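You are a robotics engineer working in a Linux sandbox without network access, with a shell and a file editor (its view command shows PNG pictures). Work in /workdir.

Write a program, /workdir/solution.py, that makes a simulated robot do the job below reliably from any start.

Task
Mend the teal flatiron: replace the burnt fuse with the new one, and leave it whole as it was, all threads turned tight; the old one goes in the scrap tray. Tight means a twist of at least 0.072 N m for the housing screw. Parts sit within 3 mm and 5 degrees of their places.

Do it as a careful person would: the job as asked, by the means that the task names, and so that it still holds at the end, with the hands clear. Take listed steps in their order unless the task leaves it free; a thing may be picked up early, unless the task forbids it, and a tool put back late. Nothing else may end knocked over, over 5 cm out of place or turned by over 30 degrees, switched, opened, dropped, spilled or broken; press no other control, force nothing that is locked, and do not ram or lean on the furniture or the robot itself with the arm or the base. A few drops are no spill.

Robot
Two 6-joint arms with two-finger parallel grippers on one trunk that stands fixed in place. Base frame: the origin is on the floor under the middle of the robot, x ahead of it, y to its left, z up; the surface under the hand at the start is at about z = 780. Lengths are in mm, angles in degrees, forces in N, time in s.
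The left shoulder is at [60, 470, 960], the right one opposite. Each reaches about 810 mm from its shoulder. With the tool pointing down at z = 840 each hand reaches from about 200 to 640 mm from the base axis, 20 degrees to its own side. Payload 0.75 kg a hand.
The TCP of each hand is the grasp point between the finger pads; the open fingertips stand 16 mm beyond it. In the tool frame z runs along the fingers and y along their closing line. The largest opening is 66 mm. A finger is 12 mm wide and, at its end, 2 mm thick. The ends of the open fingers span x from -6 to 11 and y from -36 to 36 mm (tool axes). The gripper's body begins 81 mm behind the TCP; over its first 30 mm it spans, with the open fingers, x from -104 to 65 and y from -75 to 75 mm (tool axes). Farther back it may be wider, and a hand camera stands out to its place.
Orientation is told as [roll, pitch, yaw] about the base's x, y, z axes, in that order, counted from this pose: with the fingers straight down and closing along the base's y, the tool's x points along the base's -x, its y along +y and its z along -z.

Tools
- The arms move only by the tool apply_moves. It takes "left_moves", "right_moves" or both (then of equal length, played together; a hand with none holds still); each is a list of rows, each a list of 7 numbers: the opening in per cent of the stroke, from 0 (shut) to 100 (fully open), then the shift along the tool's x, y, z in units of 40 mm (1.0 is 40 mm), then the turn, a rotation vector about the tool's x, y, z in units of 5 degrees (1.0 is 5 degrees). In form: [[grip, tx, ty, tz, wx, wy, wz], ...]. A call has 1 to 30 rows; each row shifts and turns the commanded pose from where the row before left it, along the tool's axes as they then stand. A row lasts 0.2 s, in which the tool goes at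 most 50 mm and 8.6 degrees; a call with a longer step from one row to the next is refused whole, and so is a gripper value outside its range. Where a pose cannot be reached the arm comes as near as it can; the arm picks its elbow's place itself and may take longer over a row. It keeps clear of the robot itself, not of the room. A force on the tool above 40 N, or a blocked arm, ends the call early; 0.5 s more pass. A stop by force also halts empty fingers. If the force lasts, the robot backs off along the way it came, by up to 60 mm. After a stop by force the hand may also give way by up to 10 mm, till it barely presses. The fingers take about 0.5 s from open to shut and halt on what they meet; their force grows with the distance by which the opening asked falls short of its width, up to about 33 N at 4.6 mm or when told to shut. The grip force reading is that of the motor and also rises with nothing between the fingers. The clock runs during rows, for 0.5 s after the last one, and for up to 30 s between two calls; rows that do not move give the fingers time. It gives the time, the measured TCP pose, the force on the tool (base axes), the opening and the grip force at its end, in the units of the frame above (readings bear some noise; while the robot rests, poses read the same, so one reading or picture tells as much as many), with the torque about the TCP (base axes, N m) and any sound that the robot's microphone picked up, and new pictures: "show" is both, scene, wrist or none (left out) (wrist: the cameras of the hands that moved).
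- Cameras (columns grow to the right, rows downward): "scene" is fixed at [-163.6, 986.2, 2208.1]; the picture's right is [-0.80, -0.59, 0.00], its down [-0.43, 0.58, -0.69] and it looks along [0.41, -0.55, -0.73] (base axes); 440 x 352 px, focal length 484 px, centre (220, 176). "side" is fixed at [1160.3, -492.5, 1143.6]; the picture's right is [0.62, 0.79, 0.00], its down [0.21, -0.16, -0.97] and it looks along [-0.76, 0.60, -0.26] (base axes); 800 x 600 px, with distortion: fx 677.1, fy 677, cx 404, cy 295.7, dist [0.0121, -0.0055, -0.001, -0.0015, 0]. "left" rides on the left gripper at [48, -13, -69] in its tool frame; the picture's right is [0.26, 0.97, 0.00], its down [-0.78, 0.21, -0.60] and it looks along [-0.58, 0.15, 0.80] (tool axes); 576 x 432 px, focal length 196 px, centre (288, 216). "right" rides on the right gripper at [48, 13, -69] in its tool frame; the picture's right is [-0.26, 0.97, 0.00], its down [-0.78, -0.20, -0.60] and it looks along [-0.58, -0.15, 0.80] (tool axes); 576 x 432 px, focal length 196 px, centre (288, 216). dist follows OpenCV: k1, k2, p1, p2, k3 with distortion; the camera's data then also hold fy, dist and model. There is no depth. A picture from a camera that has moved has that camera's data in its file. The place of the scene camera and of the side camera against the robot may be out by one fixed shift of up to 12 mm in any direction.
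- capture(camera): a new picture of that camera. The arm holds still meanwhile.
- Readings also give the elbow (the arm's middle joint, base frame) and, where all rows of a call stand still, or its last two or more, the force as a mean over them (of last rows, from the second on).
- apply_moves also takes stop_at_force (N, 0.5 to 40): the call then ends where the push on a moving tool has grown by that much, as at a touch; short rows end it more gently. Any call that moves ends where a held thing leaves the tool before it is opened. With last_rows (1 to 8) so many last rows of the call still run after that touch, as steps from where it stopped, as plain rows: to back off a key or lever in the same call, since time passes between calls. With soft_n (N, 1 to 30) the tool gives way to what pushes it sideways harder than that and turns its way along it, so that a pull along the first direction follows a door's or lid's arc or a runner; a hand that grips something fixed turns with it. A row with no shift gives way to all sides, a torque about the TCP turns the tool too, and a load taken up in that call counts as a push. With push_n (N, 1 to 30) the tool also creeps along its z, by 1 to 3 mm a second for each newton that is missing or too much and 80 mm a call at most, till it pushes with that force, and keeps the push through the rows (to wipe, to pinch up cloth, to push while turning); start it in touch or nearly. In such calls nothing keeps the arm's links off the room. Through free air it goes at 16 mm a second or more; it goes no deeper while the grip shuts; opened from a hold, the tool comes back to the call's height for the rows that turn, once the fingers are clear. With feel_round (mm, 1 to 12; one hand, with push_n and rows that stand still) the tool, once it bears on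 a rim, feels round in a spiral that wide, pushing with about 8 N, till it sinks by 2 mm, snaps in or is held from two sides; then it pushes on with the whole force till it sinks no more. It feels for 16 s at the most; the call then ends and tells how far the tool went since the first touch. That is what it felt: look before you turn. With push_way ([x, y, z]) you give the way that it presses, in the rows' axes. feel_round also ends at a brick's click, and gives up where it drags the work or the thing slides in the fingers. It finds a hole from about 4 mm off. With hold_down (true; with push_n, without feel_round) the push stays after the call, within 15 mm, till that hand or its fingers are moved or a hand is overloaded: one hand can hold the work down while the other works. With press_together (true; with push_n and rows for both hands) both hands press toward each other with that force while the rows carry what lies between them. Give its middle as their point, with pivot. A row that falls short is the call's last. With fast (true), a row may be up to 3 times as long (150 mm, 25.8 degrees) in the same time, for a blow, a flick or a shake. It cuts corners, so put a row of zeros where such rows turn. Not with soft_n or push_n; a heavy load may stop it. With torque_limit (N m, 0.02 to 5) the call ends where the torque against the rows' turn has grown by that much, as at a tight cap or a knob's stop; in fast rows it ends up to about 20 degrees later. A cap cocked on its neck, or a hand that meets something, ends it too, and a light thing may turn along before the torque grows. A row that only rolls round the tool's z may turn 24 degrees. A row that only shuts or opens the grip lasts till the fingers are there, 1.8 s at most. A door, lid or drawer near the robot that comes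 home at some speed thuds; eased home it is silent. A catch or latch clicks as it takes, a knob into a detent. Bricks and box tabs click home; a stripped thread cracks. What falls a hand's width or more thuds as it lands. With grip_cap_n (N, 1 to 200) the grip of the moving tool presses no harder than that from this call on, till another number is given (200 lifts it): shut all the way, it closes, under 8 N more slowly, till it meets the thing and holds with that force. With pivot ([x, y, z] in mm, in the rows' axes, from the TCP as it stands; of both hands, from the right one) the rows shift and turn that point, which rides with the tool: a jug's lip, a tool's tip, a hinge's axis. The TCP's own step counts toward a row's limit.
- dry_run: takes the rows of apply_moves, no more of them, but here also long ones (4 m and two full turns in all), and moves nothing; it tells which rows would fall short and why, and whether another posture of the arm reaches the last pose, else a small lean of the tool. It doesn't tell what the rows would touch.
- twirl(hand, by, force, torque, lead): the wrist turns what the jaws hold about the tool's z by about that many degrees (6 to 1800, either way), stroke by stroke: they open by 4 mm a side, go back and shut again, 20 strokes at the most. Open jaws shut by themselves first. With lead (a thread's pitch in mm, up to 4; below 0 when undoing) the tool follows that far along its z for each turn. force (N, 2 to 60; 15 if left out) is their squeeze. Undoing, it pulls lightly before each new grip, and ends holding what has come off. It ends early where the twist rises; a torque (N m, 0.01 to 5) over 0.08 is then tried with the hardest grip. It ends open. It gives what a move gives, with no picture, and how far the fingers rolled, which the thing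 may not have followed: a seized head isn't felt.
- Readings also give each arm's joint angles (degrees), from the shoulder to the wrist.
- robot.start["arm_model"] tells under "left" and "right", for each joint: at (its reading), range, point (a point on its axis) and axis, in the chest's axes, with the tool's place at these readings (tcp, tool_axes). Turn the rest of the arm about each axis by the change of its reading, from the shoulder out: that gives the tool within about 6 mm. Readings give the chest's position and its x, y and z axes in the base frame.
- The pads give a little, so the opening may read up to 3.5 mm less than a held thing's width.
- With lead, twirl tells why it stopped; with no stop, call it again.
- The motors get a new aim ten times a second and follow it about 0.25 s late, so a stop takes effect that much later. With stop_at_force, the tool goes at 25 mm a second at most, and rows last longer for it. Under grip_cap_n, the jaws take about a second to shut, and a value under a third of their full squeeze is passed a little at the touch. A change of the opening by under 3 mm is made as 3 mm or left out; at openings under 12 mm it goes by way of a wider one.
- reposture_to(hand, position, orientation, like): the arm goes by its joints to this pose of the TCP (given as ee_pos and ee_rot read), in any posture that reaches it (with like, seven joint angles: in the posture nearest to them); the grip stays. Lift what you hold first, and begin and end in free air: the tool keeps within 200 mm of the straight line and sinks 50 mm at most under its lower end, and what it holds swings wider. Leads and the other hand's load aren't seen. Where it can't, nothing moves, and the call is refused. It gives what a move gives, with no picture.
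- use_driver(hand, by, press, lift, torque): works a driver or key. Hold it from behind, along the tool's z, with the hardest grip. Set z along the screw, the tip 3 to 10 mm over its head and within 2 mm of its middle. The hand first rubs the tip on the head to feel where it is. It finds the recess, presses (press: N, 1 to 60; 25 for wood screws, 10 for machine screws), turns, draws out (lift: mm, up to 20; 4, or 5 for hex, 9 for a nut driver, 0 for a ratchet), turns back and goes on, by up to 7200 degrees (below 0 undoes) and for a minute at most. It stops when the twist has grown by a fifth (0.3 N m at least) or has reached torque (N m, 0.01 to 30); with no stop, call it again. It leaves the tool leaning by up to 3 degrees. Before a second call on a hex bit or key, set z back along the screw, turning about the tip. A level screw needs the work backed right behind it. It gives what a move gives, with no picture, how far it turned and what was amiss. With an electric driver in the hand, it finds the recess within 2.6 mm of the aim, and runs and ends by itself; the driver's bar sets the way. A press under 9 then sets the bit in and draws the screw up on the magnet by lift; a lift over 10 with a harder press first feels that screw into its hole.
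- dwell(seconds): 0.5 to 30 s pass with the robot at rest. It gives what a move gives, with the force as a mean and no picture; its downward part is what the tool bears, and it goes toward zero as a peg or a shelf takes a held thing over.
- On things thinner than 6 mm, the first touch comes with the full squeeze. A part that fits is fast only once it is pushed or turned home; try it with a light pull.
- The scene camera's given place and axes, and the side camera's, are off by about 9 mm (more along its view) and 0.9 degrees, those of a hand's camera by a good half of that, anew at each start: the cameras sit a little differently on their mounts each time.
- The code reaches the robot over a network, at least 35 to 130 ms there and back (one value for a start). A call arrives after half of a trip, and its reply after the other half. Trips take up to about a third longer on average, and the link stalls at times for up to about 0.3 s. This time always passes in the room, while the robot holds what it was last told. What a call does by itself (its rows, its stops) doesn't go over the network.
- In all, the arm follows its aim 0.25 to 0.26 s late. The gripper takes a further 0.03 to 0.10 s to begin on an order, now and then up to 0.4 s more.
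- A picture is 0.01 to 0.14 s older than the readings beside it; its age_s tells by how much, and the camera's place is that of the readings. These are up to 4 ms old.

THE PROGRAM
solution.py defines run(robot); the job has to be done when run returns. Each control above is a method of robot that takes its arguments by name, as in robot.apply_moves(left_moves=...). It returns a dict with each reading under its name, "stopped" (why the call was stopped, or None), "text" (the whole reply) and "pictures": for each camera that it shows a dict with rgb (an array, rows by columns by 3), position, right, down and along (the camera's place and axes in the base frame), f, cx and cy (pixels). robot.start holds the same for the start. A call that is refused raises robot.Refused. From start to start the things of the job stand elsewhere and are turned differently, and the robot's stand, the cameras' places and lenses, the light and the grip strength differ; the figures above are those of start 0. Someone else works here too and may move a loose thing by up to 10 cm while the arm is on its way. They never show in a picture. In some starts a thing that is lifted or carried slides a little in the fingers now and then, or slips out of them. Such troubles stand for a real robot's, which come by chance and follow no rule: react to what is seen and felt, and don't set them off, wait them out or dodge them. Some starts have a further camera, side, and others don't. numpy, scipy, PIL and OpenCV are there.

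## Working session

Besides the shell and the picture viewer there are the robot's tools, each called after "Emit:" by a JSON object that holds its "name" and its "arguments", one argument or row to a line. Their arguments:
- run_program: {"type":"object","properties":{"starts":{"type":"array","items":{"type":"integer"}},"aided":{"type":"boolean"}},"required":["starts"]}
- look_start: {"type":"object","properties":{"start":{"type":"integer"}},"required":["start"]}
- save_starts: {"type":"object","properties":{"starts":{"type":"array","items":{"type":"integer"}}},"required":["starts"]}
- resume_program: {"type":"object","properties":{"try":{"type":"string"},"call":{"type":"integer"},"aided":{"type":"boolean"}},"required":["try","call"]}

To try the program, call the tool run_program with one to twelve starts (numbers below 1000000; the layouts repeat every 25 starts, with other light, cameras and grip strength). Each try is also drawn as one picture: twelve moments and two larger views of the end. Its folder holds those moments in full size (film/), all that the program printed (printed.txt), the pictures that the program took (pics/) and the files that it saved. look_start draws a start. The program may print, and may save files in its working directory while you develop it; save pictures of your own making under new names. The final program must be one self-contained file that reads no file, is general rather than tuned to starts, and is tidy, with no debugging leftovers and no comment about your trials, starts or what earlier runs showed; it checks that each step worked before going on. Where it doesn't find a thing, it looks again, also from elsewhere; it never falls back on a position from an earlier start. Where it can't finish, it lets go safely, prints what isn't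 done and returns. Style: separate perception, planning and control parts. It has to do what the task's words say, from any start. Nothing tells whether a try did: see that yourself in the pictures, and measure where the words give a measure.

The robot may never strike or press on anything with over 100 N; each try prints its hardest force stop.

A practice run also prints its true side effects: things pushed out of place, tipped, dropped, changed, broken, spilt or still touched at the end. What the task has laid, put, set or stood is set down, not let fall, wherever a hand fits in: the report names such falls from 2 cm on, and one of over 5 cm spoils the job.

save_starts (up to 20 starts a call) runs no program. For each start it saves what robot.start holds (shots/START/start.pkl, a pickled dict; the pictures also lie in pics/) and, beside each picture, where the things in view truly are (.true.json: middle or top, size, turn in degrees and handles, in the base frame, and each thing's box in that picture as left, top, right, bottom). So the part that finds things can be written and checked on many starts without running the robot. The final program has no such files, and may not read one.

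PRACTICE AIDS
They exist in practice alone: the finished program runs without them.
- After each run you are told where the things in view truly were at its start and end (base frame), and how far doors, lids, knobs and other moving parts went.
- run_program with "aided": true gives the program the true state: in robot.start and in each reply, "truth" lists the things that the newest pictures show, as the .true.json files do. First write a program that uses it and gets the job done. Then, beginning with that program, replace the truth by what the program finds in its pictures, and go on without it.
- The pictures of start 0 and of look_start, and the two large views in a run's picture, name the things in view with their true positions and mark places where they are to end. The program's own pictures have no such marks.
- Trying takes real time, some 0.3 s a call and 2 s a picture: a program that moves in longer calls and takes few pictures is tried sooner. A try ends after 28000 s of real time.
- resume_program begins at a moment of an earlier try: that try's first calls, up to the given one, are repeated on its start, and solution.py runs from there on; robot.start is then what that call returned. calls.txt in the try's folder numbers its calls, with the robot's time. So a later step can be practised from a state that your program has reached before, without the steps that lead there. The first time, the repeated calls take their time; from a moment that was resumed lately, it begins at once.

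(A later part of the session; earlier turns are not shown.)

```bash
cd /workdir; cat src/e_arm.py; cat dev/turns.py; cat dev/trace.py; cat dev/e49.py
```

```text
class Mishap(Exception):
    """A step did not work out. It may at another try, after a new look."""


class Caught(Mishap):
    """A part does not come out of the iron."""


class Stuck(Exception):
    """The job cannot go on."""


class Arm:
    """One arm, moved in true poses, with the joints' friction made up for."""

    LEADS = np.array([[0.12, -0.2, 0.1, 0.1, 0.25, 0.15], [-0.14, -0.4, -0.7, -0.15, -0.4, -0.2]])
    JUMP = np.array([0.04, 0.1, 0.15, 0.12, 0.12, 0.15])
    MOST_PULL = np.array([1.2, 3.0, 2.5, 1.5, 2.2, 2.2])
    SHOULDER_LOAD = -2.1
    STRAIGHTEST = 4.0
    STROKE = 66.0

    def __init__(self, robot, side):
        self.robot, self.side = robot, side
        start = robot.start
        self.chain = Chain(start["arm_model"][side], np.array(start["chest position"]).round())
        self.sounds = ""
        self.take(start)
        self.picture = start["pictures"][side]
        axes = np.array([self.picture["right"], self.picture["down"], self.picture["along"]]).T
        camera = frame(self.picture["position"], Rotation.from_matrix(axes).as_matrix())
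        self.calibration = Calibration(self.chain, inverse(self.read_pose) @ camera)
        self.doubt = 25.0
        self.gains = np.ones(3)
        self.command = self.q.copy()
        self.opening = min(self.gap, self.STROKE)

    def take(self, reply):
        """Keeps the readings of a reply."""
        self.reply = reply
        self.read_pose = pose_of_reading(reply[self.side + "_ee_pos"], reply[self.side + "_ee_rot"])
        q = self.chain.joints_of(reply[self.side + "_joint angles"])
        pose, jacobian = self.chain.forward(q, True)
        weights = np.array([0.4, 0.4, 0.4, 1, 1, 1])
        system = np.vstack([jacobian * weights[:, None], np.eye(6)])
        self.q = q + np.linalg.lstsq(system, np.r_[offset(pose, self.read_pose) * weights, np.zeros(6)], rcond=None)[0]
        self.force = np.array(reply.get(self.side + "_mean force", reply[self.side + "_force"]))
        self.gap = reply[self.side + "_finger_gap"]
        self.sounds += "".join(line for line in reply["text"].splitlines() if "heard" in line)

    @property
    def pose(self):
        return self.calibration.tool(self.q)

    @property
    def popped(self):
        """Whether the last catch that was heard let go."""
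        return "pop" in self.sounds.rpartition("snap")[2]

    def view(self):
        self.picture = self.robot.capture(camera=self.side)["pictures"][self.side]
        view = View(self.picture, self.calibration, self.q.copy(), self.gap)
        view.develop(self.gains)
        return view

    def lead(self, q, direction):
        """How far each command has to run ahead of its joint to move it in the given direction."""
        lead = np.where(direction > 0, self.LEADS[0], self.LEADS[1])
        if direction[1] < 0:
            lead[1] += self.SHOULDER_LOAD * np.hypot(*(self.chain.forward(q)[:2, 3] - self.chain.shoulder[:2])) / 500
        return lead

    @property
    def idle(self):
        """The command at which friction holds every joint still."""
        return self.q + (self.lead(self.q, -np.ones(6)) + self.LEADS[0]) / 2

    def resync(self):
        """Makes the robot's commanded pose the one kept here, with no joint pulling."""
        command = self.idle
        pose = self.chain.forward(command)
        angles = Rotation.from_matrix(pose[:3, :3] @ TOOL_DOWN).as_euler("xyz", degrees=True)
        with contextlib.suppress(self.robot.Refused):
            self.take(self.robot.reposture_to(hand=self.side, position=pose[:3, 3].tolist(),
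                                              orientation=angles.tolist(), like=self.reply[self.side + "_joint angles"]))
            self.command = command

    def send(self, rows, **options):
        """Sends rows of opening (mm), shift (mm) and turn (degrees). Returns why the robot stopped early, or None."""
        rows = (np.array(rows, float) / np.r_[self.STROKE / 100, 40, 40, 40, 5, 5, 5]).round(7).tolist()
        for first in range(0, len(rows), 30):
            self.take(self.robot.apply_moves(**{self.side + "_moves": rows[first:first + 30]}, **options))
            if self.reply["stopped"]:
                self.command = self.q.copy()
                return self.reply["stopped"]
        return None

    def play(self, commands, rest=1, **options):
        """Sends joint commands, one a row, and some rows at rest."""
        poses = [self.chain.forward(self.command)]
        for command in commands:
            self.command = np.clip(command, self.chain.low + 1, self.chain.high - 1)
            self.command[2] = max(command[2], self.chain.crank + self.STRAIGHTEST)
            last, pose = poses[-1], self.chain.forward(self.command)
            gap = offset(last, pose)
            pieces = int(max(np.linalg.norm(gap[:3]) / 48, np.linalg.norm(gap[3:]) / 8.4)) + 1
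            poses += [blend(last, pose, (i + 1) / pieces) for i in range(pieces)]
        steps = [inverse(a) @ b for a, b in zip(poses, poses[1:])] + [np.eye(4)] * rest
        return self.send([np.r_[self.opening, step[:3, 3], turn_of(step)] for step in steps], **options)

    def follow(self, path):
        """Moves through joint angles, one set a row."""
        commands, lead, turned_at = [], self.command - self.q, self.q.copy()
        for q in path:
            moving = np.abs(q - turned_at) > 0.06
            lead = np.where(moving, self.lead(q, q - turned_at), lead)
            turned_at = np.where(moving, q, turned_at)
            commands.append(q + lead)
        return self.play(commands)

    def line(self, target, step=20.0):
        """Moves straight to a pose, by so many mm a row."""
        start = self.pose
        gap = offset(start, target)
        count = int(max(np.linalg.norm(gap[:3]) / step, np.linalg.norm(gap[3:]) / 7.0)) + 1
        return self.follow([self.calibration.joints(blend(start, target, (i + 1) / count)) for i in range(count)])

    def motions(self, focus):
        """How a point that rides with the tool moves, and how the tool turns, for one degree of each joint."""
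        pose, jacobian = self.chain.forward(self.q, True)
        jacobian[:3] += np.radians(np.cross(jacobian[3:].T, pose[:3, :3] @ focus)).T
        return jacobian

    def error(self, target, focus):
        return offset(self.pose @ frame(focus), target @ frame(focus))

    def nudge(self, target, tolerance=(0.5, 0.5, 1.0, 0.9, 0.9, 0.6), focus=(0, 0, 0)):
        """One correction toward a pose, by those joints that help more than their stick-slip harms."""
        scale = 1 / np.array(tolerance)
        error, jacobian = self.error(target, focus) * scale, self.motions(focus) * scale[:, None]
        best = None
        for used in itertools.product((True, False), repeat=6):
            used = np.array(used)
            change = np.zeros(6)
            change[used] = np.linalg.lstsq(jacobian[:, used], error, rcond=None)[0]
            cost = np.sum((jacobian @ change - error) ** 2) + np.sum((jacobian[:, used] * self.JUMP[used]) ** 2) * 0.5
            if used.any() and (best is None or cost < best[0]):
                best = cost, change, used
        _, change, used = best
        wanted = self.q + change + self.lead(self.q, change) - np.sign(change) * self.JUMP
        further = self.command + change * 0.8
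        command = np.where(change > 0, np.maximum(wanted, further), np.minimum(wanted, further))
        command = np.where(used, command, self.command)
        return self.play([np.clip(command, self.idle - self.MOST_PULL, self.idle + self.MOST_PULL)])

    def settle(self, target, across=0.5, along=1.5, twist=0.6, focus=(0, 0, 0), tries=6):
        """Corrects the pose until the readings show it near enough: sideways, in height and in heading.

        The longer that takes, the more is let pass, so that it ends on one of the better tries.
        """
        tolerance = np.array([across, across, along, 0.9, 0.9, twist])
        for tried in range(3 * tries):
            slack = max(0.5 + tried / tries, 1)
            if (np.abs(self.error(target, focus)) < tolerance * slack).all() or self.force[2] > 12:
                break
            self.nudge(target, tolerance, focus)

    def thread(self, target, focus, twist, through):
        """Takes a point that rides with the tool down to its place at a pose, and a little through it."""
        q = self.calibration.joints(target)
        q[1] += 4 / self.motions(focus)[2, 1]
        self.settle(self.calibration.tool(q), 0.3, 1.0, twist, focus, 12)
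        return self.creep(focus, through - self.error(target, focus)[2])

    def creep(self, focus, drop):
        """Lowers a point that rides with the tool by the shoulder alone, in steps that hardly overshoot."""
        command, goal, urge = self.idle, apply(self.pose, focus)[2] - drop, -2.5
        for _ in range(14):
            height = apply(self.pose, focus)[2]
            if height < goal or self.force[2] > 6:
                break
            command[1] = self.q[1] + self.LEADS[0, 1] - (height - goal + urge) / self.motions(focus)[2, 1]
            stopped = self.play([command])
            if stopped:
                return stopped
            urge += 0.5 * (height - apply(self.pose, focus)[2] < 0.3)
        return None

    def rise(self, start, height):
        """Goes up to a height over a pose in short steps, well centred."""
        for level in np.arange(height, self.pose[2, 3] - start[2, 3] + 0.5, -1.7)[::-1]:
            self.settle(raised(start, level), 0.6, 1.0, tries=2)

    def glide(self, target):
        """Moves sideways to a pose in short steps, none of them upward."""
        for _ in range(14):
            gap = offset(target, self.pose)
            left = np.linalg.norm(gap[:2])
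            if left < 0.9:
                break
            self.nudge(shifted(target, np.r_[gap[:2] * max(1 - 2.5 / left, 0), min(gap[2], 0)]))

    def roll(self, angle, **options):
        return self.play([self.command + (0, 0, 0, 0, 0, angle)], **options)

    def sink(self, target, beyond=0.0, step=3.0, bearing=5.0, free=None, focus=(0, 0, 0), up=UP):
        """Goes down to a pose, or beyond it, in short steps and well centred, until the hand bears on something.

        Returns the height over the pose at which it ends, and whether it bears.
        """
        forces, height = [], np.inf
        for _ in range(60):
            before, height = height, self.pose[2, 3] - target[2, 3]
            if free is not None and height < 3 and self.force[2] > free + bearing:
                return height, True
            if height + beyond < (0.7 if before - height > 0.15 else 1.6):
                break
            stopped = self.nudge(shifted(target, up / up[2] * max(height - step, -beyond)), focus=focus)
            forces.append(self.force[2])
            if stopped or forces[-1] > (min(np.median(forces[:3]), 2.0) if free is None else free + 2) + bearing:
                return self.pose[2, 3] - target[2, 3], True
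        return self.pose[2, 3] - target[2, 3], False

    def grip(self, opening, rest=2):
        self.opening = opening
        return self.play([], rest)

    @contextlib.contextmanager
    def pinching(self, force):
        """Keeps the fingers shut with a small force meanwhile."""
        opening, self.opening = self.opening, 0.0
        self.play([], 10, grip_cap_n=force)
        try:
            yield
        finally:
            self.grip(opening, 4)
            self.play([], 1, grip_cap_n=200)

    def press(self, force):
        """Pushes straight down for a moment. The command is not known after that, until a resync."""
        self.send([np.r_[self.opening, np.zeros(6)]] * 8, push_n=force, push_way=(-self.pose[2, :3]).tolist())
        self.command = self.q.copy()

    def strokes(self, count, angle, opening, shut):
        """Opens, rolls back, shuts and rolls on by an angle, so many times; ends shut."""
        def rows(grip, roll):
            pieces = max(2, int(np.ceil(abs(roll) / 23)))
            return [[grip, 0, 0, 0, 0, 0, share] for share in [0] + [roll / pieces] * pieces + [0]]
        self.opening = shut
        return self.send((rows(opening, -angle) + rows(shut, angle)) * count)
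"""true screw angle over a run: turns.py run"""
import sys,pickle,glob,re,numpy as np
for run in sys.argv[1:]:
    d='/workdir/runs/'+run; D=pickle.load(open(d+'/views.pkl','rb'))[1]; L=open(d+'/log.txt').read().splitlines()
    fing={}; acc={'rear':0,'nose':0}; end=None
    for l in L:
        m=re.search(r'>stand_over (\w+)',l)
        if m: end=m.group(1)
        m=re.search(r'<strokes \[(\d+),([-\d.]+),',l)
        if m: acc[end]-=int(m.group(1))*float(m.group(2))
        m=re.search(r'VIEW (\d+)',l)
        if m: fing[int(m.group(1))]=dict(acc)
    for end,sgn in(('rear',-1),('nose',1)):
        tot=0; last=0; lf=0; out=[]
        for k,v in enumerate(D):
            sp=[t for t in v['truth'] if t['name']=='black skirt' or t['name']=='grey soleplate']
            if sp: ref=sp[0]
            for t in v['truth']:
                if t['name']=='housing screw' and (t['centre'][1]-ref['centre'][1])*sgn>0 and k in fing:
                    a=t['yaw']-ref['yaw']; e=(fing[k][end]-lf)*.8; step=e+(a-last-e+180)%360-180
                    if abs(step)>3 or e: out.append('%d:%.0f/%.0f z%d'%(k,tot+step,fing[k][end],t['centre'][2]))
                    tot+=step; last=a; lf=fing[k][end]
        print(run,end,' '.join(out))


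# ---- development trace (not part of the final program) ----
import re, pickle, builtins, time, traceback, os, copy
np.set_printoptions(precision=1, suppress=True, linewidth=220)
_logf = open('log.txt', 'w'); _D = [0]; _J = [None]; _N = [0]; _CALLS = [0]; _T = [0.0]
def log(*a): builtins.print('%6.1f %4d' % (_T[0], _CALLS[0]), ' ' * _D[0] + ' '.join(str(x) for x in a), file=_logf, flush=True)
def _p(pose):
    return '%s y%.1f t%.1f' % (pose[:3, 3], heading(pose), np.degrees(np.arccos(min(abs(pose[2, 2]), 1))))
def _s(a):
    if isinstance(a, Arm): return a.side
    if isinstance(a, Part): return a.name
    if isinstance(a, Thing): return 'iron' if SOLEPLATE in a.shapes else 'tray' if TRAY in a.shapes else 'thing'
    if isinstance(a, Grip): return 'grip(%s lean %s w %s hd %.0f)' % (a.arm.side, a.lean, a.hold.width, heading(a.pose))
    if isinstance(a, Move): return 'move(%s -> %s)' % (_s(a.grip), _p(a.pose))
    if isinstance(a, Stance): return 'stance(%s %s lean %s to %s sw %s)' % (a.arm.side, *a[1:])
    if isinstance(a, View): return 'v%d' % getattr(a, 'n', -1)
    if isinstance(a, np.ndarray) and a.shape == (4, 4): return _p(a)
    if isinstance(a, (list, tuple)): return '[' + ','.join(_s(x) for x in a[:4]) + ('..' if len(a) > 4 else '') + ']'
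    if isinstance(a, (float, np.floating)): return '%.2f' % a
    return str(a)
def _wrap(cls, name, after=None, before=True):
    f = getattr(cls, name, None)
    if f is None: return
    def g(self, *a, **k):
        if before: log('>' + name, *map(_s, a))
        _D[0] += 1; t = time.process_time()
        try: r = f(self, *a, **k)
        finally: _D[0] -= 1
        if after:
            x = after(self, a, r); t = time.process_time() - t
            log('<' + name, x, '(cpu %.1f)' % t if t > 1.5 else '')
        return r
    setattr(cls, name, g)
def _arm(A, T=None):
    o = A.reply
    return '%s %s F%s tz %.3f gap %.1f' % (A.pose[:3, 3], '' if T is None else 'e%s' % offset(T, A.pose), A.force, np.dot(o[A.side + '_ft_torque'], A.pose[:3, 2]), A.gap)
_take = Arm.take; _SEEN = {}
def _take2(self, reply):
    _take(self, reply); _T[0] = reply['time_s']
    x = [l for l in reply['text'].splitlines() if 'heard' in l]
    for l in reply['text'].splitlines():
        key = re.sub(r'[-0-9., \[\]]+', '#', l)[:60]; _SEEN[key] = _SEEN.get(key, 0) + 1
        if not re.match(r'(time_s|left_|right_|chest|truth|heard)', l) and _SEEN[key] < 6: log('TEXT', l[:260])
    if x or reply['stopped']: log('!!', x, (reply['stopped'] or '')[:160], 'F', self.force)
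Arm.take = _take2
_CENTRES = {'skirt': (0, 0, 26), 'tank': (-15, 0, 42.5), 'housing': (-1, 0, 82), 'heel rest': (-117, 0, 64), 'soleplate': (-15, 0, 30), 'new fuse': (-72, 0, 19.5), 'burnt fuse': (-72, 0, 19.5)}
class _Counted:
    def __init__(self, robot): self._r = robot; self.start = robot.start; self.Refused = robot.Refused; self.last = None
    def __getattr__(self, n):
        f = getattr(self._r, n)
        def g(*a, **k):
            if time.time() - _W > _LIMIT: raise _Done()
            _CALLS[0] += 1; r = f(*a, **k); self.last = r; return r
        return g
_view = Arm.view
VIEWS = []
def _shapes(thing): return [next((n for n, v in globals().items() if v is s), None) or next('HEADS.' + e for e, v in HEADS.items() if v is s) for s in thing.shapes]
def _view2(self):
    v = _view(self); v.n = _N[0]; _N[0] += 1
    truth = self.robot.last.get('truth') or []; J = _J[0]
    d = dict(side=self.side, q=self.q.copy(), gap=self.gap, values=self.calibration.values.copy(), mount=self.calibration.mount, gains=self.gains.copy(), truth=truth,
             pic={k: x for k, x in self.picture.items() if k != 'rgb'}, iron=(_shapes(J.iron), J.iron.pose.copy()), board=J.bench.board.pose.copy(),
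             loose=[(t.name, _shapes(t), t.pose.copy()) for t in J.bench.loose], held=J.held and J.held.name, t=_T[0], call=_CALLS[0])
    VIEWS.append(d); pickle.dump((self.robot.start['arm_model'], VIEWS), open('views.pkl', 'wb'))
    if _SAVE_PICS: cv2.imwrite('v%03d.png' % v.n, self.picture['rgb'][..., ::-1])
    out = []
    for t in truth:
        key = next((k for k in ('soleplate', 'screw', 'needle') if k in t['name'] and 'driver' not in t['name']), None) or next((p.name for p in J.bench.loose if p.name in t['name']), None)
        if key and 'centre' in t and _LAST.get((key, round(t['centre'][1] / 60))) != (t['centre'], t.get('yaw'), t.get('tilt')):
            _LAST[key, round(t['centre'][1] / 60)] = (t['centre'], t.get('yaw'), t.get('tilt')); out.append('%s %s y%s t%s' % (key, [round(x) for x in t['centre']], t.get('yaw'), t.get('tilt')))
    log('VIEW', v.n, self.side, '| '.join(out))
    return v
_LIMIT = 5400; _W = time.time(); _LAST = {}; _SAVE_PICS = False
Arm.view = _view2
_Sighting = Bench.sighting
def _sighting(self, thing, views, spread, pose=None, **o):
    s = _Sighting(self, thing, views, spread, pose, **o); ref = thing.pose if pose is None else pose
    if not _QUIET[0]: log('sight', _s(thing), 'q%.2f n%d' % (s.quality, s.count), 'd', np.r_[apply(s.pose, thing.middle) - apply(ref, thing.middle), offset(ref, s.pose)[3:]], 'sd', s.doubt)
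    return s
Bench.sighting = _sighting; _QUIET = [0]
_seek = Bench.seek
def _seek2(self, thing, *a, **k):
    _QUIET[0] += 1
    try: r = _seek(self, thing, *a, **k)
    finally: _QUIET[0] -= 1
    log('seek', _s(thing), r, *( (thing.place, 'y%.1f' % heading(thing.pose)) if r else ())); return r
Bench.seek = _seek2
for _n in 'search pick set_down release insert stand_over turn_screw lost close_on bring draw_out stand_up'.split(): _wrap(Job, _n)
_wrap(Job, 'travel', lambda s, a, r: _s(a[0]) + ' ' + _arm(a[0], a[1]), False)
_wrap(Job, 'locate', lambda s, a, r: '%s %s %s' % (_s(a[0]), a[0].place, _p(a[0].pose)), False)
_wrap(Job, 'calibrate', lambda s, a, r: '%s %s iron %s board %s' % (a[0].side, a[0].calibration.values, _p(s.iron.pose), _p(s.bench.board.pose)))
_wrap(Job, 'ready', lambda s, a, r: _arm(a[0].arm, a[1]), False)
_wrap(Job, 'needle_enters', lambda s, a, r: r, False); _wrap(Job, 'screws_enter', lambda s, a, r: r)
_wrap(Bench, 'screw_lift', lambda s, a, r: 'x %.0f %s' % (a[2], _s(r)), False)
_wrap(Arm, 'creep', lambda s, a, r: 'drop %.1f now z %.1f %s' % (a[1], apply(s.pose, a[0])[2], _arm(s)), False)
_wrap(Arm, 'glide', lambda s, a, r: _arm(s, a[0]), False); _wrap(Arm, 'rise', lambda s, a, r: _arm(s, a[0]), False)
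_fk = find_knob
def find_knob(*a):
    r = _fk(*a); log('knob', r); return r
_wrap(Arm, 'thread', lambda s, a, r: '%s focus e%s' % (_arm(s, a[0]), -s.error(a[0], a[1])), False)
for _n in ('stands_out', 'resists'): _wrap(Job, _n, lambda s, a, r: '%s %s turned %.2f' % (a[1:], r, s.out[a[0].end]), False)
_wrap(Job, 'pick', lambda s, a, r: _arm(a[1].arm), False)
_wrap(Job, 'back_off', lambda s, a, r: _arm(a[0]), False)
for _n in ('parking', 'carry', 'turning_stance', 'cradle', 'side_view'): _wrap(Planner, _n, lambda s, a, r: _s(r), False)
_wrap(Arm, 'settle', lambda s, a, r: _arm(s, a[0]) + (' focus e%s' % -s.error(a[0], a[4]) if len(a) > 4 else ''), False)
_wrap(Arm, 'sink', lambda s, a, r: _s(r) + ' ' + _arm(s, a[0]), False)
for _n in ('grip', 'press', 'strokes'): _wrap(Arm, _n, lambda s, a, r: _s(a) + ' ' + _arm(s), False)
_fh = find_head
def find_head(view, housing, place, *a):
    r = _fh(view, housing, place, *a); log('head', r, 'in tool', apply(inverse(view.tool), place)); return r
_resync = Arm.resync
def _resync2(self):
    q, c, p = self.q.copy(), self.command.copy(), self.pose; _resync(self); d = offset(p, self.pose)
    if np.abs(d).max() > 1.5 or np.abs(c - self.idle).max() > 2.5 or (c == self.command).all(): log('resync', self.side, 'lead was', c - q, 'moved', d, 'REFUSED' * bool((c == self.command).all()))
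Arm.resync = _resync2
_wrap(Job, 'weigh_up', lambda s, a, r: '%s F%s' % (offset(s._g0, s.grip.pose), s.grip.arm.force), False); _wu = Job.weigh_up
def _wu2(self): self._g0 = self.grip.pose; return _wu(self)
Job.weigh_up = _wu2
_cand = candidates
def candidates(*a, **k):
    r = _cand(*a, **k)
    if not _QUIET[0]: log('cands', ['%.2f %s' % (s, apply(p, a[1].middle)[:2].round()) for s, p in r])
    return r
MOVES = []; _play = Arm.play
def _play2(self, commands, rest=1, **o):
    q0, c0 = self.q.copy(), self.command.copy(); r = _play(self, commands, rest, **o)
    MOVES.append((_CALLS[0], self.side, q0, c0, len(commands), self.q.copy(), self.command.copy(), self.force.copy(), _AIM[0])); _AIM[0] = None
    if len(MOVES) % 20 == 0: pickle.dump(MOVES, open('moves.pkl', 'wb'))
    return r
Arm.play = _play2; _nudge = Arm.nudge; _AIM = [None]
def _nudge2(self, target, *a, **k):
    _AIM[0] = self.calibration.joints(target); return _nudge(self, target, *a, **k)
Arm.nudge = _nudge2
for _c in (Mishap, Stuck):
    def _init(self, *a): Exception.__init__(self, *a); log('**', type(self).__name__, *a)
    _c.__init__ = _init
_steps = Job.steps
class _Done(BaseException): pass
def _steps2(self):
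    def one(name, f):
        def g():
            if _UNTIL and _UNTIL in name: raise _Done()
            log('==', name, 'wall %.0f' % (time.time() - _W)); return f()
        return name, g
    return [one(*s) for s in _steps(self)]
Job.steps = _steps2; _UNTIL = None
def run(robot):
    global _W
    _W = time.time()
    job = _J[0] = Job(_Counted(robot))
    m = re.search(r'(?:start|mock/)(\d+)', os.getcwd()); job.n = int(m.group(1)) if m else int(sum(robot.start['left_ee_pos']) * 10); log('cwd', os.getcwd(), job.n)
    try: job.run()
    except _Done: pass
    except Exception: log(traceback.format_exc()); print(traceback.format_exc()[-500:])
    log('== end wall %.0f' % (time.time() - _W))

# experiment: full job; after the housing is on, cycles of forced screw-gate attempts (watched) and cures
_LIMIT = 5500; _CYCLES_UNTIL = 3500
def truth(J, *names, quiet=False):
    T = J.arms[0].robot.capture(camera='scene').get('truth') or []
    T = [t for t in T if any(n in t['name'] for n in names) and 'driver' not in t['name'] and 'centre' in t and t['centre'][0] < 760]
    T.sort(key=lambda t: (t['name'].split()[-1], t['centre'][1]))
    s = ' | '.join('%s %s t%s' % (t['name'].split()[-1][:4], [round(x) for x in t['centre']], t.get('tilt')) for t in T)
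    if not quiet: log('TRUE', s)
    return T
def _at(J, T, x):
    at = apply(J.iron.pose, (x, 0, DECK)); T = [t for t in T if 'screw' in t['name'] and 'driver' not in t['name'] and 'centre' in t and np.linalg.norm(np.array(t['centre'])[:2] - at[:2]) < 30 and t['centre'][2] > 845]
    return (round(T[0]['centre'][2]), T[0].get('tilt') or 0) if T else None
def screw_truth(J, end): return _at(J, truth(J, 'screw'), SCREWS[end])
_su = Job.stand_up
def _su2(self, stance, leaning):
    t0 = screw_truth(self, stance.end)
    try: _su(self, stance, leaning)
    finally: log('CURE', stance.end, 'leaning', leaning[:2], 'tilt', t0, '->', screw_truth(self, stance.end))
Job.stand_up = _su2
def _dir(r):
    a = _RNG.uniform(0, 6.283); return r * np.array([np.cos(a), np.sin(a), 0])
_BLIND = [False]; _SEENT = {}; _sl = Bench.screw_lift
def _sl2(self, housing, view, x):
    r = _sl(self, housing, view, x); T = VIEWS[-1]['truth']; J = _J[0]; hz = [t['centre'][2] - 874 for t in T if 'housing' in t['name'] and 'centre' in t]
    _SEENT[x] = _at(J, T, x); believed = apply(inverse(J.iron.pose) @ housing.pose, (x, 0, DECK))[2] - DECK
    log('WATCH v%d x %.0f' % (view.n, x), 'believed %.1f' % believed, 'seen', _s(r), 'true h', hz, 'screw', _SEENT[x])
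    t = _SEENT[x]; entered = r and t and t[1] < 6 and t[0] - 850 - max(r[0], 5) < 1.4
    return (r[0], 0) if r and (_BLIND[0] or entered) else r
Bench.screw_lift = _sl2
def relift(J, housing):
    grip = J.any_grip(housing); arm = grip.arm; J.close_on(J.iron, grip); start = arm.pose
    housing.pose = J.iron.pose; J.iron.shapes = [s for s in J.iron.shapes if s not in housing.shapes]; J.bench.loose.append(housing); J.held, J.grip, J.side_views = housing, grip, {}
    arm.rise(start, 10); J.check(arm, arm.line(raised(start, 18), 3)); return arm
def cycle(J, mode):
    housing = J.parts['housing']; eye = np.eye(4); gate = housing.gates[1]
    if housing in J.bench.loose: return J.put_on(housing)
    if time.time() - _W > _CYCLES_UNTIL: return
    T = [screw_truth(J, e) for e in SCREWS]
    if any(t is None or t[1] > 20 for t in T): return log('NOCYCLE', T)
    log('== cycle', mode, 'wall %.0f' % (time.time() - _W)); arm = relift(J, housing); down = False
    while time.time() - _W < _CYCLES_UNTIL + 100:
        d = _dir(_RNG.choice([1.5, 2.0] if mode == 'cure' else [0.7, 1.3, 1.8])); c = _CALLS[0]
        tool = shifted(J.take_aim(eye), d); focus = apply(inverse(J.grip.pose), gate.point)
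        J.check(arm, arm.thread(raised(tool, gate.height), focus, 0.25, gate.through))
        _BLIND[0] = True
        try:
            J.screws_enter(); first = dict(_SEENT)
            if mode != 'watch':
                arm.creep(focus, 1.0)
                for x in list(SCREWS.values())[::-1]:
                    v = J.watch(x); v and J.bench.screw_lift(housing, v, x)
        finally: _BLIND[0] = False
        missed = any(t and (t[0] > 856 and t[1] > 5 or t[1] > 14) for t in _SEENT.values())
        if mode == 'cure' and missed: log('GATE', d[:2], list(first.values()), list(_SEENT.values()), 'DOWN calls', _CALLS[0] - c); down = True; break
        arm.resync(); arm.rise(tool, gate.height + 2); J.check(arm, arm.line(raised(tool, gate.height + 9), 4))
        T = truth(J, 'screw', 'teal housing'); after = [_at(J, T, x) for x in SCREWS.values()]
        log('GATE', d[:2], list(first.values()), list(_SEENT.values()), 'after', after, 'calls', _CALLS[0] - c)
        if any(t and t[1] > 20 for t in after): break
    if down: arm.sink(shifted(tool, -d), beyond=4.0, bearing=6, focus=focus)
    elif not any(J.insert(housing, gate, eye, aside * gate.play, k < 4) for k, aside in enumerate(spiral(6))): log('** cycle not seated')
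    tool = arm.pose; J.leave_in_seat(); J.locate(J.iron, arm, tool, 46); log('SEATED', [screw_truth(J, e) for e in SCREWS])
_st49 = Job.steps
def _st49b(self):
    global _RNG
    _RNG = np.random.default_rng(self.n); J = self; S = _st49(self); mode = _MODES.get(self.n, 'cure')
    def cure(end):
        t = screw_truth(J, end) if time.time() - _W < _CYCLES_UNTIL + 700 else None
        if t and (t[0] > 855 or t[1] > 20) and t[1] < 70 and J.tried.get(end) != J.round:
            J.tried[end] = J.round
            for _ in range(2):
                try: J.back_off(J.stand_over(end).arm, 25); break
                except Mishap: pass
            log('RESULT', end, t, '->', screw_truth(J, end))
    def one(): J.round += 1; cycle(J, mode)
    J.tried, J.round = {}, 0
    cures = [('n', lambda: cure('nose')), ('r', lambda: cure('rear'))]
    return S[:13] + [('s', lambda: log('SEATED', [screw_truth(J, e) for e in SCREWS]))] + cures + ([('c', one)] + cures) * 6 + S[13:]
Job.steps = _st49b
_MODES = {175: 'watch', 177: 'deep', 180: 'watch', 183: 'cure', 185: 'cure', 187: 'deep', 191: 'cure', 192: 'watch', 197: 'cure', 198: 'watch', 176: 'cure', 178: 'deep'}
```

```bash
cd /workdir; ls runs | grep 063; for s in 185 187 198 176; do echo "--- $s"; grep -nE "^ *[0-9.]+ +[0-9]+ +(== turn|<resists|<stands_out|\*\*)" runs/063_start$s/log.txt | sed -n '/turn the nose/,$p' | cut -c1-110 | head -50; done
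```

```text
063_start175
063_start176
063_start177
063_start178
063_start180
063_start183
063_start185
063_start187
063_start191
063_start192
063_start197
063_start198
--- 185
701:1472.7  758 == turn the nose screw tight wall 2035
788:1725.7  854 <resists (1,) False turned -0.54 
806:1767.0  877 <resists (1,) False turned -1.18 
831:1813.6  907 <resists (1,) False turned -1.82 
864:1877.6  949 <resists (1,) False turned -2.46 
900:1950.0  993 <resists (1,) True turned -3.41 
963:2080.6 1087 <resists (1,) False turned -4.43 
967:2088.2 1094 <stands_out (4.5,) False turned -4.43 
969:2090.4 1096 ** Mishap the nose screw has not gone tight
970:2090.4 1096 == turn the nose screw tight wall 3068
1000:2148.9 1144 <resists (1,) False turned -0.32 
1021:2200.6 1173 <resists (1,) True turned -1.28 
1081:2318.1 1257 <resists (1,) False turned -2.30 
1085:2323.8 1262 <stands_out (4.5,) False turned -2.30 
1087:2326.1 1264 ** Mishap the nose screw has not gone tight
1088:2326.1 1264 == turn the nose screw tight wall 3553
1115:2373.1 1302 <resists (1,) False turned -0.32 
1134:2424.5 1332 <resists (1,) False turned -1.28 
1151:2464.6 1357 <resists (1,) False turned -1.91 
1168:2501.6 1379 <resists (1,) False turned -2.55 
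1190:2549.1 1405 <resists (1,) False turned -3.19 
1219:2605.3 1442 <resists (1,) False turned -3.83 
1274:2702.8 1506 <resists (1,) False turned -4.85 
1278:2708.6 1511 <stands_out (4.5,) False turned -4.85 
1280:2710.8 1513 ** Mishap the nose screw has not gone tight
1281:2710.8 1513 == turn the nose screw tight wall 4090
1311:2766.7 1559 <resists (1,) False turned -0.32 
1326:2809.8 1579 <resists (1,) False turned -1.28 
1340:2843.5 1597 <resists (1,) False turned -1.91 
1364:2902.3 1633 <resists (1,) False turned -2.55 
1381:2941.3 1656 <resists (1,) False turned -3.19 
1395:2974.5 1674 <resists (1,) False turned -3.83 
1453:3081.5 1748 <resists (1,) False turned -4.85 
1457:3087.3 1753 <stands_out (4.5,) False turned -4.85 
1459:3089.6 1755 ** Mishap the nose screw has not gone tight
1460:3089.6 1755 == turn the nose screw tight wall 4628
1487:3137.9 1794 <resists (1,) False turned -0.32 
1513:3196.1 1826 <resists (1,) True turned -1.28 
1568:3298.9 1896 <resists (1,) False turned -2.30 
1572:3304.7 1901 <stands_out (4.5,) False turned -2.30 
1574:3306.9 1903 ** Mishap the nose screw has not gone tight
1575:3306.9 1903 == turn the nose screw tight wall 4934
1602:3356.0 1943 <resists (1,) False turned -0.32 
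1631:3413.6 1976 <resists (1,) True turned -1.28 
1685:3509.1 2037 <resists (1,) False turned -2.30 
1689:3521.0 2048 <stands_out (4.5,) False turned -2.30 
1691:3523.4 2050 ** Mishap the nose screw has not gone tight
1692:3523.4 2050 == turn the nose screw tight wall 5232
1721:3574.8 2091 <resists (1,) False turned -0.32 
1745:3630.3 2121 <resists (1,) False turned -1.28 
--- 187
830:1602.9  907 == turn the nose screw tight wall 2299
917:1854.6 1007 <resists (1,) False turned -0.54 
946:1905.3 1039 <resists (1,) True turned -1.18 
1002:2013.4 1118 <resists (1,) False turned -2.20 
1006:2023.8 1128 <stands_out (4.5,) False turned -2.20 
1008:2026.0 1130 ** Mishap the nose screw has not gone tight
1009:2026.0 1130 == turn the nose screw tight wall 3087
1035:2069.5 1166 <resists (1,) False turned -0.32 
1061:2124.9 1200 <resists (1,) False turned -1.28 
1075:2158.4 1219 <resists (1,) False turned -1.91 
1098:2205.4 1246 <resists (1,) False turned -2.55 
1116:2241.4 1268 <resists (1,) False turned -3.19 
1133:2286.2 1299 <resists (1,) False turned -3.83 
1187:2374.0 1358 <resists (1,) False turned -4.85 
1191:2378.6 1362 <stands_out (4.5,) False turned -4.85 
1193:2380.7 1364 ** Mishap the nose screw has not gone tight
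1194:2380.7 1364 == turn the nose screw tight wall 3723
1220:2424.5 1400 <resists (1,) False turned -0.32 
1235:2465.3 1420 <resists (1,) False turned -1.28 
1260:2515.1 1451 <resists (1,) False turned -1.91 
1274:2548.8 1470 <resists (1,) False turned -2.55 
1288:2583.0 1489 <resists (1,) False turned -3.19 
1303:2618.9 1511 <resists (1,) False turned -3.83 
1357:2703.6 1565 <resists (1,) False turned -4.85 
1361:2707.9 1569 <stands_out (4.5,) False turned -4.85 
1363:2710.1 1571 ** Mishap the nose screw has not gone tight
1364:2710.1 1571 == turn the nose screw tight wall 4255
1391:2756.7 1610 <resists (1,) False turned -0.32 
1413:2810.0 1637 <resists (1,) False turned -1.28 
1437:2861.8 1669 <resists (1,) False turned -1.91 
1451:2894.3 1687 <resists (1,) False turned -2.55 
1468:2937.4 1715 <resists (1,) False turned -3.19 
1486:2975.6 1739 <resists (1,) False turned -3.83 
1541:3073.2 1808 <resists (1,) False turned -4.85 
1545:3077.5 1812 <stands_out (4.5,) False turned -4.85 
1547:3079.7 1814 ** Mishap the nose screw has not gone tight
1548:3079.7 1814 == turn the nose screw tight wall 4764
1575:3129.8 1856 <resists (1,) False turned -0.32 
1604:3192.3 1893 <resists (1,) False turned -1.28 
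1618:3226.3 1912 <resists (1,) False turned -1.91 
1632:3260.1 1931 <resists (1,) False turned -2.55 
1652:3307.6 1965 <resists (1,) False turned -3.19 
1666:3339.6 1983 <resists (1,) False turned -3.83 
1729:3454.2 2065 <resists (1,) False turned -4.85 
1733:3459.4 2070 <stands_out (4.5,) False turned -4.85 
1735:3461.5 2072 ** Mishap the nose screw has not gone tight
1736:3461.5 2072 == turn the nose screw tight wall 5278
1763:3509.0 2112 <resists (1,) False turned -0.32 
1789:3564.7 2147 <resists (1,) False turned -1.28 
1807:3599.4 2168 <resists (1,) False turned -1.91 
--- 198
737:1414.3  783 == turn the nose screw tight wall 2019
827:1651.1  875 <resists (1,) True turned -0.54 
882:1763.4  954 <resists (1,) False turned -1.56 
886:1767.4  958 <stands_out (4.5,) False turned -1.56 
888:1769.5  960 ** Mishap the nose screw has not gone tight
889:1769.5  960 == turn the nose screw tight wall 2638
920:1816.3 1000 <resists (1,) True turned -0.32 
977:1923.0 1073 <resists (1,) False turned -1.34 
981:1927.4 1077 <stands_out (4.5,) False turned -1.34 
983:1929.5 1079 ** Mishap the nose screw has not gone tight
984:1929.5 1079 == turn the nose screw tight wall 2960
1015:1983.5 1128 <resists (1,) False turned -0.32 
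1038:2037.9 1157 <resists (1,) False turned -1.28 
1067:2092.3 1193 <resists (1,) True turned -1.91 
1123:2175.7 1244 <resists (1,) True turned -2.93 
1127:2183.5 1252 <stands_out (4.5,) False turned -2.93 
1129:2185.6 1254 == turn the rear screw tight wall 3493
1232:2456.2 1362 <resists (1,) True turned -0.54 
1293:2566.0 1441 <resists (1,) False turned -1.56 
1297:2572.1 1447 <stands_out (4.5,) False turned -1.56 
1299:2574.2 1449 ** Mishap the rear screw has not gone tight
1300:2574.2 1449 == turn the rear screw tight wall 4059
1326:2615.9 1483 <resists (1,) False turned -0.32 
1345:2655.4 1502 <resists (1,) True turned -1.28 
1402:2759.9 1575 <resists (1,) False turned -2.30 
1406:2768.2 1583 <stands_out (4.5,) False turned -2.30 
1408:2770.3 1585 ** Mishap the rear screw has not gone tight
1409:2770.3 1585 == turn the rear screw tight wall 4378
1436:2813.0 1623 <resists (1,) False turned -0.32 
1461:2867.8 1653 <resists (1,) False turned -1.28 
1480:2905.9 1678 <resists (1,) False turned -1.91 
1494:2937.5 1696 <resists (1,) False turned -2.55 
1508:2969.4 1714 <resists (1,) False turned -3.19 
1522:3000.0 1732 <resists (1,) False turned -3.83 
1588:3126.1 1820 <resists (1,) False turned -4.85 
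1592:3133.1 1827 <stands_out (4.5,) False turned -4.85 
1594:3135.3 1829 ** Mishap the rear screw has not gone tight
1595:3135.3 1829 == turn the rear screw tight wall 4874
1622:3181.7 1869 <resists (1,) False turned -0.32 
1647:3242.8 1905 <resists (1,) False turned -1.28 
1670:3304.2 1952 <resists (1,) False turned -1.91 
1685:3338.0 1972 <resists (1,) False turned -2.55 
1702:3376.5 1997 <resists (1,) False turned -3.19 
1727:3432.1 2032 <resists (1,) False turned -3.83 
1784:3541.3 2108 <resists (1,) False turned -4.85 
1788:3546.7 2113 <stands_out (4.5,) False turned -4.85 
1790:3548.8 2115 ** Mishap the rear screw has not gone tight
1791:3548.8 2115 == turn the rear screw tight wall 5435
1817:3587.6 2147 <resists (1,) False turned -0.32 
--- 176
735:1445.7  838 == turn the nose screw tight wall 2007
828:1691.5  935 <resists (1,) False turned -0.54 
854:1736.0  968 <resists (1,) True turned -1.18 
910:1828.4 1034 <resists (1,) False turned -2.20 
914:1838.6 1044 <stands_out (4.5,) False turned -2.20 
916:1840.7 1046 ** Mishap the nose screw has not gone tight
917:1840.7 1046 == turn the nose screw tight wall 2722
943:1881.4 1080 <resists (1,) False turned -0.32 
975:1953.7 1128 <resists (1,) False turned -1.28 
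989:1985.7 1146 <resists (1,) False turned -1.91 
1013:2033.8 1174 <resists (1,) False turned -2.55 
1031:2078.6 1205 <resists (1,) False turned -3.19 
1055:2122.7 1236 <resists (1,) False turned -3.83 
1118:2231.6 1316 <resists (1,) False turned -4.85 
1122:2236.8 1321 <stands_out (4.5,) False turned -4.85 
1124:2238.9 1323 ** Mishap the nose screw has not gone tight
1125:2238.9 1323 == turn the nose screw tight wall 3483
1153:2278.0 1358 <resists (1,) True turned -0.32 
1220:2401.5 1450 <resists (1,) True turned -1.34 
1224:2406.9 1455 <stands_out (4.5,) False turned -1.34 
1226:2409.0 1457 == turn the rear screw tight wall 3756
1315:2660.9 1557 <resists (1,) False turned -0.54 
1333:2702.5 1586 <resists (1,) False turned -1.18 
1353:2738.3 1609 <resists (1,) True turned -1.82 
1408:2812.1 1649 <resists (1,) True turned -2.84 
1412:2816.1 1653 <stands_out (4.5,) False turned -2.84 
```

```bash
cd /workdir; for s in 185 187 198 176 180; do python3 dev/turns.py 063_start$s | cut -c1-2500; done
```

```text
063_start185 rear 42:53/72 z850 43:113/144 z851 44:407/549 z851 45:1072/1224 z853 46:1665/1899 z854 47:2265/2574 z855 48:2852/3249 z855 87:2842/3249 z855
063_start185 nose 33:52/72 z850 34:116/144 z851 35:676/819 z852 36:1284/1494 z853 37:1878/2169 z855 38:2532/2844 z855 39:2796/3114 z855 40:2788/3114 z855 53:2760/3114 z867 53:2701/3114 z870 54:2760/3114 z820 54:2701/3114 z822 55:2760/3114 z820 55:2701/3114 z822 56:2760/3114 z820 56:2701/3114 z822 57:2760/3114 z820 57:2701/3114 z822 58:2760/3114 z820 58:2701/3114 z822 59:2760/3114 z820 59:2701/3114 z822 60:2760/3114 z820 60:2701/3114 z822 61:2760/3114 z820 61:2701/3114 z822 62:2760/3114 z820 62:2701/3114 z822 63:2671/3114 z820 63:2612/3114 z822 64:2671/3114 z820 64:2612/3114 z822 76:2701/3114 z822 84:2792/3114 z907 92:2206/2439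 z854 93:1604/1764 z853 94:1122/1089 z851 95:716/549 z851 96:621/414 z850 97:252/9 z850 98:-113/-261 z850 99:-114/-396 z850 100:-115/-531 z850 101:-116/-666 z850 102:-116/-801 z850 103:-116/-936 z850 104:-477/-1206 z850 105:-477/-1341 z850 106:-478/-1476 z850 107:-481/-1548 z850 108:-482/-1620 z850 109:-483/-1692 z850 110:-484/-1764 z850 111:-484/-1836 z850 112:-484/-1908 z850 115:-485/-2043 z850 116:-845/-2448 z850 117:-846/-2520 z850 118:-846/-2592 z850 119:-846/-2664 z850 120:-846/-2736 z850 121:-847/-2808 z850 122:-847/-2880 z850 125:-848/-3015 z850 126:-1207/-3420 z850 127:-1567/-3690 z850 128:-1927/-3960 z850 129:-2287/-4230 z850 130:-2287/-4365 z850 131:-2287/-4500 z850 132:-2287/-4635 z850 133:-2288/-4770 z850 134:-2288/-4842 z850 135:-2287/-4914 z850 136:-2288/-4986 z850 137:-2287/-5058 z850 138:-2288/-5130 z850 139:-2288/-5202 z850 142:-2288/-5337 z850 143:-2648/-5742 z850 144:-3008/-6012 z850 145:-3368/-6282 z850 146:-3369/-6417 z850 147:-3729/-6687 z850 148:-4089/-6957 z850 149:-4089/-7029 z850 150:-4089/-7101 z850 151:-4089/-7173 z850 152:-4089/-7245 z850 153:-4090/-7317 z850 154:-4090/-7389 z850 157:-4090/-7524 z850 158:-4450/-7929 z850 159:-4450/-8064 z850 160:-4450/-8136 z850 161:-4450/-8208 z850 162:-4451/-8280 z850 163:-4452/-8352 z850 164:-4452/-8424 z850 165:-4452/-8496 z850 168:-4452/-8631 z850 169:-4811/-8901 z850 170:-4811/-9036 z850 171:-4811/-9171 z850 172:-4812/-9243 z850 173:-4813/-9315 z850 174:-4812/-9387 z850 175:-4812/-9459 z850 176:-4813/-9531 z850 177:-4814/-9603 z850 180:-4813/-9738 z850 181:-5174/-10008 z850 182:-5534/-10278 z850 183:-5894/-10548 z850 184:-6254/-10818 z850
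063_start187 rear 51:40/72 z850 52:73/144 z850 53:273/408 z851 54:665/804 z852 55:892/1068 z852 56:1431/1728 z854 57:1977/2388 z855 58:2541/3048 z855 59:2993/3576 z855 63:3003/3576 z865 100:3007/3576 z857
063_start187 nose 39:51/72 z850 40:115/144 z851 41:671/819 z852 42:1286/1494 z853 43:1889/2169 z855 44:2476/2844 z855 47:2489/2844 z855 48:2585/3114 z855 64:2730/3114 z867 64:2680/3114 z867 65:2731/3114 z823 65:2680/3114 z822 66:2731/3114 z823 66:2680/3114 z822 67:2731/3114 z823 67:2680/3114 z822 68:2731/3114 z823 68:2680/3114 z822 69:2731/3114 z823 69:2680/3114 z822 70:2731/3114 z823 70:2680/3114 z822 71:2731/3114 z823 71:2680/3114 z822 72:2731/3114 z823 72:2680/3114 z822 73:2731/3114 z823 73:2680/3114 z822 74:2643/3114 z823 74:2592/3114 z822 75:2643/3114 z823 75:2592/3114 z822 87:2681/3114 z822 95:2593/3114 z908 109:2009/2439 z854 110:1417/1764 z853 111:967/1224 z852 112:527/684 z851 113:77/144 z850 114:76/9 z850 115:-294/-261 z850 116:-294/-396 z850 117:-303/-468 z850 118:-304/-540 z850 119:-305/-612 z850 120:-305/-684 z850 121:-306/-756 z850 122:-307/-828 z850 125:-307/-963 z850 126:-307/-1098 z850 127:-666/-1368 z850 128:-1027/-1638 z850 129:-1387/-1908 z850 130:-1387/-2043 z850 131:-1747/-2313 z850 132:-2107/-2583 z850 133:-2107/-2655 z850 134:-2108/-2727 z850 135:-2108/-2799 z850 136:-2108/-2871 z850 137:-2108/-2943 z850 138:-2109/-3015 z850 141:-2109/-3150 z850 142:-2469/-3555 z850 143:-2829/-3825 z850 144:-2829/-3960 z850 145:-3189/-4230 z850 146:-3549/-4500 z850 147:-3909/-4770 z850 148:-3910/-4842 z850 149:-3910/-4914 z850 150:-3910/-4986 z850 151:-3911/-5058 z850 152:-3911/-5130 z850 153:-3911/-5202 z850 156:-3911/-5337 z850 157:-4271/-5742 z850 158:-4271/-5877 z850 159:-4631/-6147 z850 160:-4631/-6282 z850 161:-4991/-6552 z850 162:-5352/-6822 z850 163:-5711/-7092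 z850 164:-5711/-7164 z850 165:-5712/-7236 z850 166:-5713/-7308 z850 167:-5712/-7380 z850 168:-5713/-7452 z850 169:-5714/-7524 z850 172:-5713/-7659 z850 173:-6073/-7929 z850 174:-6073/-8064 z850 175:-6073/-8199 z850 176:-6433/-8469 z850 177:-6793/-8739 z850 178:-7153/-9009 z850 179:-7514/-9279 z850 180:-7514/-9351 z850 181:-7514/-9423 z850 182:-7515/-9495 z850 183:-7515/-9567 z850 184:-7515/-9639 z850 185:-7515/-9711 z850 186:-7516/-9783 z850 189:-7516/-9918 z850 190:-7876/-10188 z850 191:-7876/-10323 z850 192:-7876/-10458 z850 193:-7876/-10593 z850 194:-8236/-10863 z850
063_start198 rear 43:50/72 z850 44:110/144 z851 45:262/279 z851 46:383/414 z851 47:950/1089 z852 48:1527/1764 z854 49:2109/2439 z855 50:2233/2574 z855 51:2358/2709 z855 52:2481/2844 z855 53:2724/3114 z855 57:2732/3114 z862 92:2740/3114 z855 133:2126/2439 z854 134:1502/1764 z852 135:1129/1359 z852 136:607/819 z850 137:212/279 z850 138:-150/-126 z850 139:-155/-261 z850 140:-159/-333 z850 141:-160/-405 z850 142:-160/-477 z850 143:-161/-549 z850 144:-161/-621 z850 145:-162/-693 z850 148:-161/-828 z850 149:-521/-1233 z850 150:-522/-1305 z850 151:-522/-1377 z850 152:-523/-1449 z850 153:-523/-1521 z850 154:-523/-1593 z850 155:-523/-1665 z850 158:-523/-1800 z850 159:-884/-2205 z850 160:-883/-2340 z850 161:-884/-2475 z850 162:-884/-2610 z850 163:-1244/-2880 z850 164:-1603/-3150 z850 165:-1964/-3420 z850 166:-1964/-3492 z850 167:-1964/-3564 z850 168:-1965/-3636 z850 169:-1965/-3708 z850 170:-1965/-3780 z850 171:-1965/-3852 z850 172:-1966/-3924 z850 175:-1965/-4059 z850 176:-2325/-4464 z850 177:-2325/-4599 z850 178:-2685/-4869 z850 179:-3045/-5139 z850 180:-3406/-5409 z850 181:-3766/-5679 z850 182:-3766/-5814 z850 183:-3766/-5886 z850 184:-3765/-5958 z850 185:-3766/-6030 z850 186:-3766/-6102 z850 187:-3766/-6174 z850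 188:-3765/-6246 z850 191:-3766/-6381 z850
063_start198 nose 33:54/72 z850 34:117/144 z851 35:264/279 z851 36:893/954 z852 37:1475/1629 z854 38:2086/2304 z855 39:2590/2979 z855 40:2827/3249 z855 57:2837/3249 z864 58:2820/3249 z867 58:2925/3249 z865 59:2820/3249 z823 59:2924/3249 z822 60:2820/3249 z823 60:2924/3249 z822 61:2820/3249 z823 61:2924/3249 z822 62:2820/3249 z823 62:2924/3249 z822 63:2820/3249 z823 63:2924/3249 z822 64:2820/3249 z823 64:2924/3249 z822 65:2820/3249 z823 65:2924/3249 z822 66:2820/3249 z823 66:2924/3249 z822 67:2820/3249 z823 67:2924/3249 z822 68:2912/3249 z823 68:3016/3249 z822 69:2912/3249 z823 69:3016/3249 z822 81:2924/3249 z822 89:2836/3249 z904 97:2253/2574 z854 98:1664/1899 z853 99:1214/1359 z852 100:814/819 z851 101:300/279 z850 102:291/144 z850 103:287/72 z850 104:285/0 z850 105:285/-72 z850 106:284/-144 z850 107:284/-216 z850 108:284/-288 z850 111:284/-423 z850 112:283/-495 z850 113:282/-567 z850 114:283/-639 z850 115:282/-711 z850 116:281/-783 z850 117:281/-855 z850 120:282/-990 z850 121:-79/-1395 z850 122:-79/-1530 z850 123:-439/-1800 z850 124:-440/-1935 z850 125:-440/-2007 z850 126:-440/-2079 z850 127:-440/-2151 z850 128:-441/-2223 z850 129:-441/-2295 z850 130:-441/-2367 z850
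063_start176 rear 42:54/72 z850 43:101/144 z851 44:761/819 z852 45:879/954 z852 46:1476/1629 z854 47:1599/1764 z854 48:2197/2439 z855 49:2800/3114 z855 50:2791/3114 z855 89:2797/3114 z865 90:2810/3114 z855 141:2203/2439 z854 142:1574/1764 z852 143:1204/1359 z852 144:693/819 z850 145:284/414 z850 146:-77/144 z850 147:-79/9 z850 148:-439/-261 z850 149:-800/-531 z850 150:-807/-603 z850 151:-807/-675 z850 152:-808/-747 z850 153:-808/-819 z850 154:-808/-891 z850 155:-809/-963 z850
063_start176 nose 33:56/72 z850 34:116/144 z851 35:760/819 z852 36:1432/1494 z854 37:2043/2169 z855 38:2665/2844 z855 39:2931/3114 z855 40:2944/3114 z855 54:3058/3114 z865 54:3214/3114 z870 55:3058/3114 z820 55:3214/3114 z822 56:3058/3114 z820 56:3214/3114 z822 57:3058/3114 z820 57:3214/3114 z822 58:3058/3114 z820 58:3214/3114 z822 59:3058/3114 z820 59:3214/3114 z822 60:3058/3114 z820 60:3214/3114 z822 61:3058/3114 z820 61:3214/3114 z822 62:3058/3114 z820 62:3214/3114 z822 63:3058/3114 z820 63:3214/3114 z822 64:3060/3114 z820 64:3216/3114 z822 65:3060/3114 z820 65:3216/3114 z822 85:3307/3114 z906 90:3314/3114 z857 95:2707/2439 z854 96:2457/2169 z853 97:2111/1764 z852 98:1483/1089 z851 99:1154/684 z850 100:788/279 z850 101:787/144 z850 102:787/9 z850 103:784/-126 z850 104:784/-261 z850 105:775/-333 z850 106:775/-405 z850 107:773/-477 z850 108:773/-549 z850 109:773/-621 z850 110:772/-693 z850 113:772/-828 z850 114:412/-1098 z850 115:412/-1233 z850 116:411/-1368 z850 117:52/-1638 z850 118:-308/-1908 z850 119:-308/-2043 z850 120:-668/-2313 z850 121:-668/-2448 z850 122:-668/-2583 z850 123:-669/-2655 z850 124:-669/-2727 z850 125:-669/-2799 z850 126:-672/-2871 z850 127:-673/-2943 z850 128:-675/-3015 z850 131:-675/-3150 z850 132:-676/-3222 z850 133:-676/-3294 z850 134:-677/-3366 z850 135:-678/-3438 z850 136:-679/-3510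 z850 137:-680/-3582 z850 138:-680/-3654 z850
063_start180 rear 42:52/72 z850 43:114/144 z851 44:587/819 z852 45:1186/1494 z853 46:1780/2169 z854 47:2376/2844 z855 48:2612/3114 z855 89:2610/3114 z862 112:1996/2439 z854 113:1745/2169 z853 114:1356/1764 z852 115:778/1089 z851 116:499/684 z850 117:444/549 z850 118:83/9 z850 119:82/-126 z850 120:68/-198 z850 121:66/-270 z850 122:66/-342 z850 123:65/-414 z850 124:64/-486 z850 125:64/-558 z850
063_start180 nose 33:50/72 z850 34:111/144 z851 35:804/819 z852 36:1426/1494 z853 37:2029/2169 z855 38:2726/2844 z855 39:2977/3114 z855 40:3033/3114 z855 53:3064/3114 z868 53:3129/3114 z867 54:3064/3114 z823 54:3129/3114 z822 55:3064/3114 z823 55:3129/3114 z822 56:3064/3114 z823 56:3129/3114 z822 57:3064/3114 z823 57:3129/3114 z822 58:3064/3114 z823 58:3129/3114 z822 59:3064/3114 z823 59:3129/3114 z822 60:3064/3114 z823 60:3129/3114 z822 61:3064/3114 z823 61:3129/3114 z822 62:3064/3114 z823 62:3129/3114 z822 63:2974/3114 z823 63:3039/3114 z822 64:2974/3114 z823 64:3039/3114 z822 75:2974/3114 z823 75:3039/3114 z822 76:3129/3114 z822 85:3039/3114 z906 95:2442/2439 z854 96:1840/1764 z852 97:1241/1089 z851 98:1155/954 z851 99:879/414 z850 100:880/279 z850 101:873/144 z850 102:867/9 z850 103:867/-126 z850 104:864/-198 z850 105:862/-270 z850 106:857/-342 z850 107:853/-414 z850 108:851/-486 z850 109:849/-558 z850
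```

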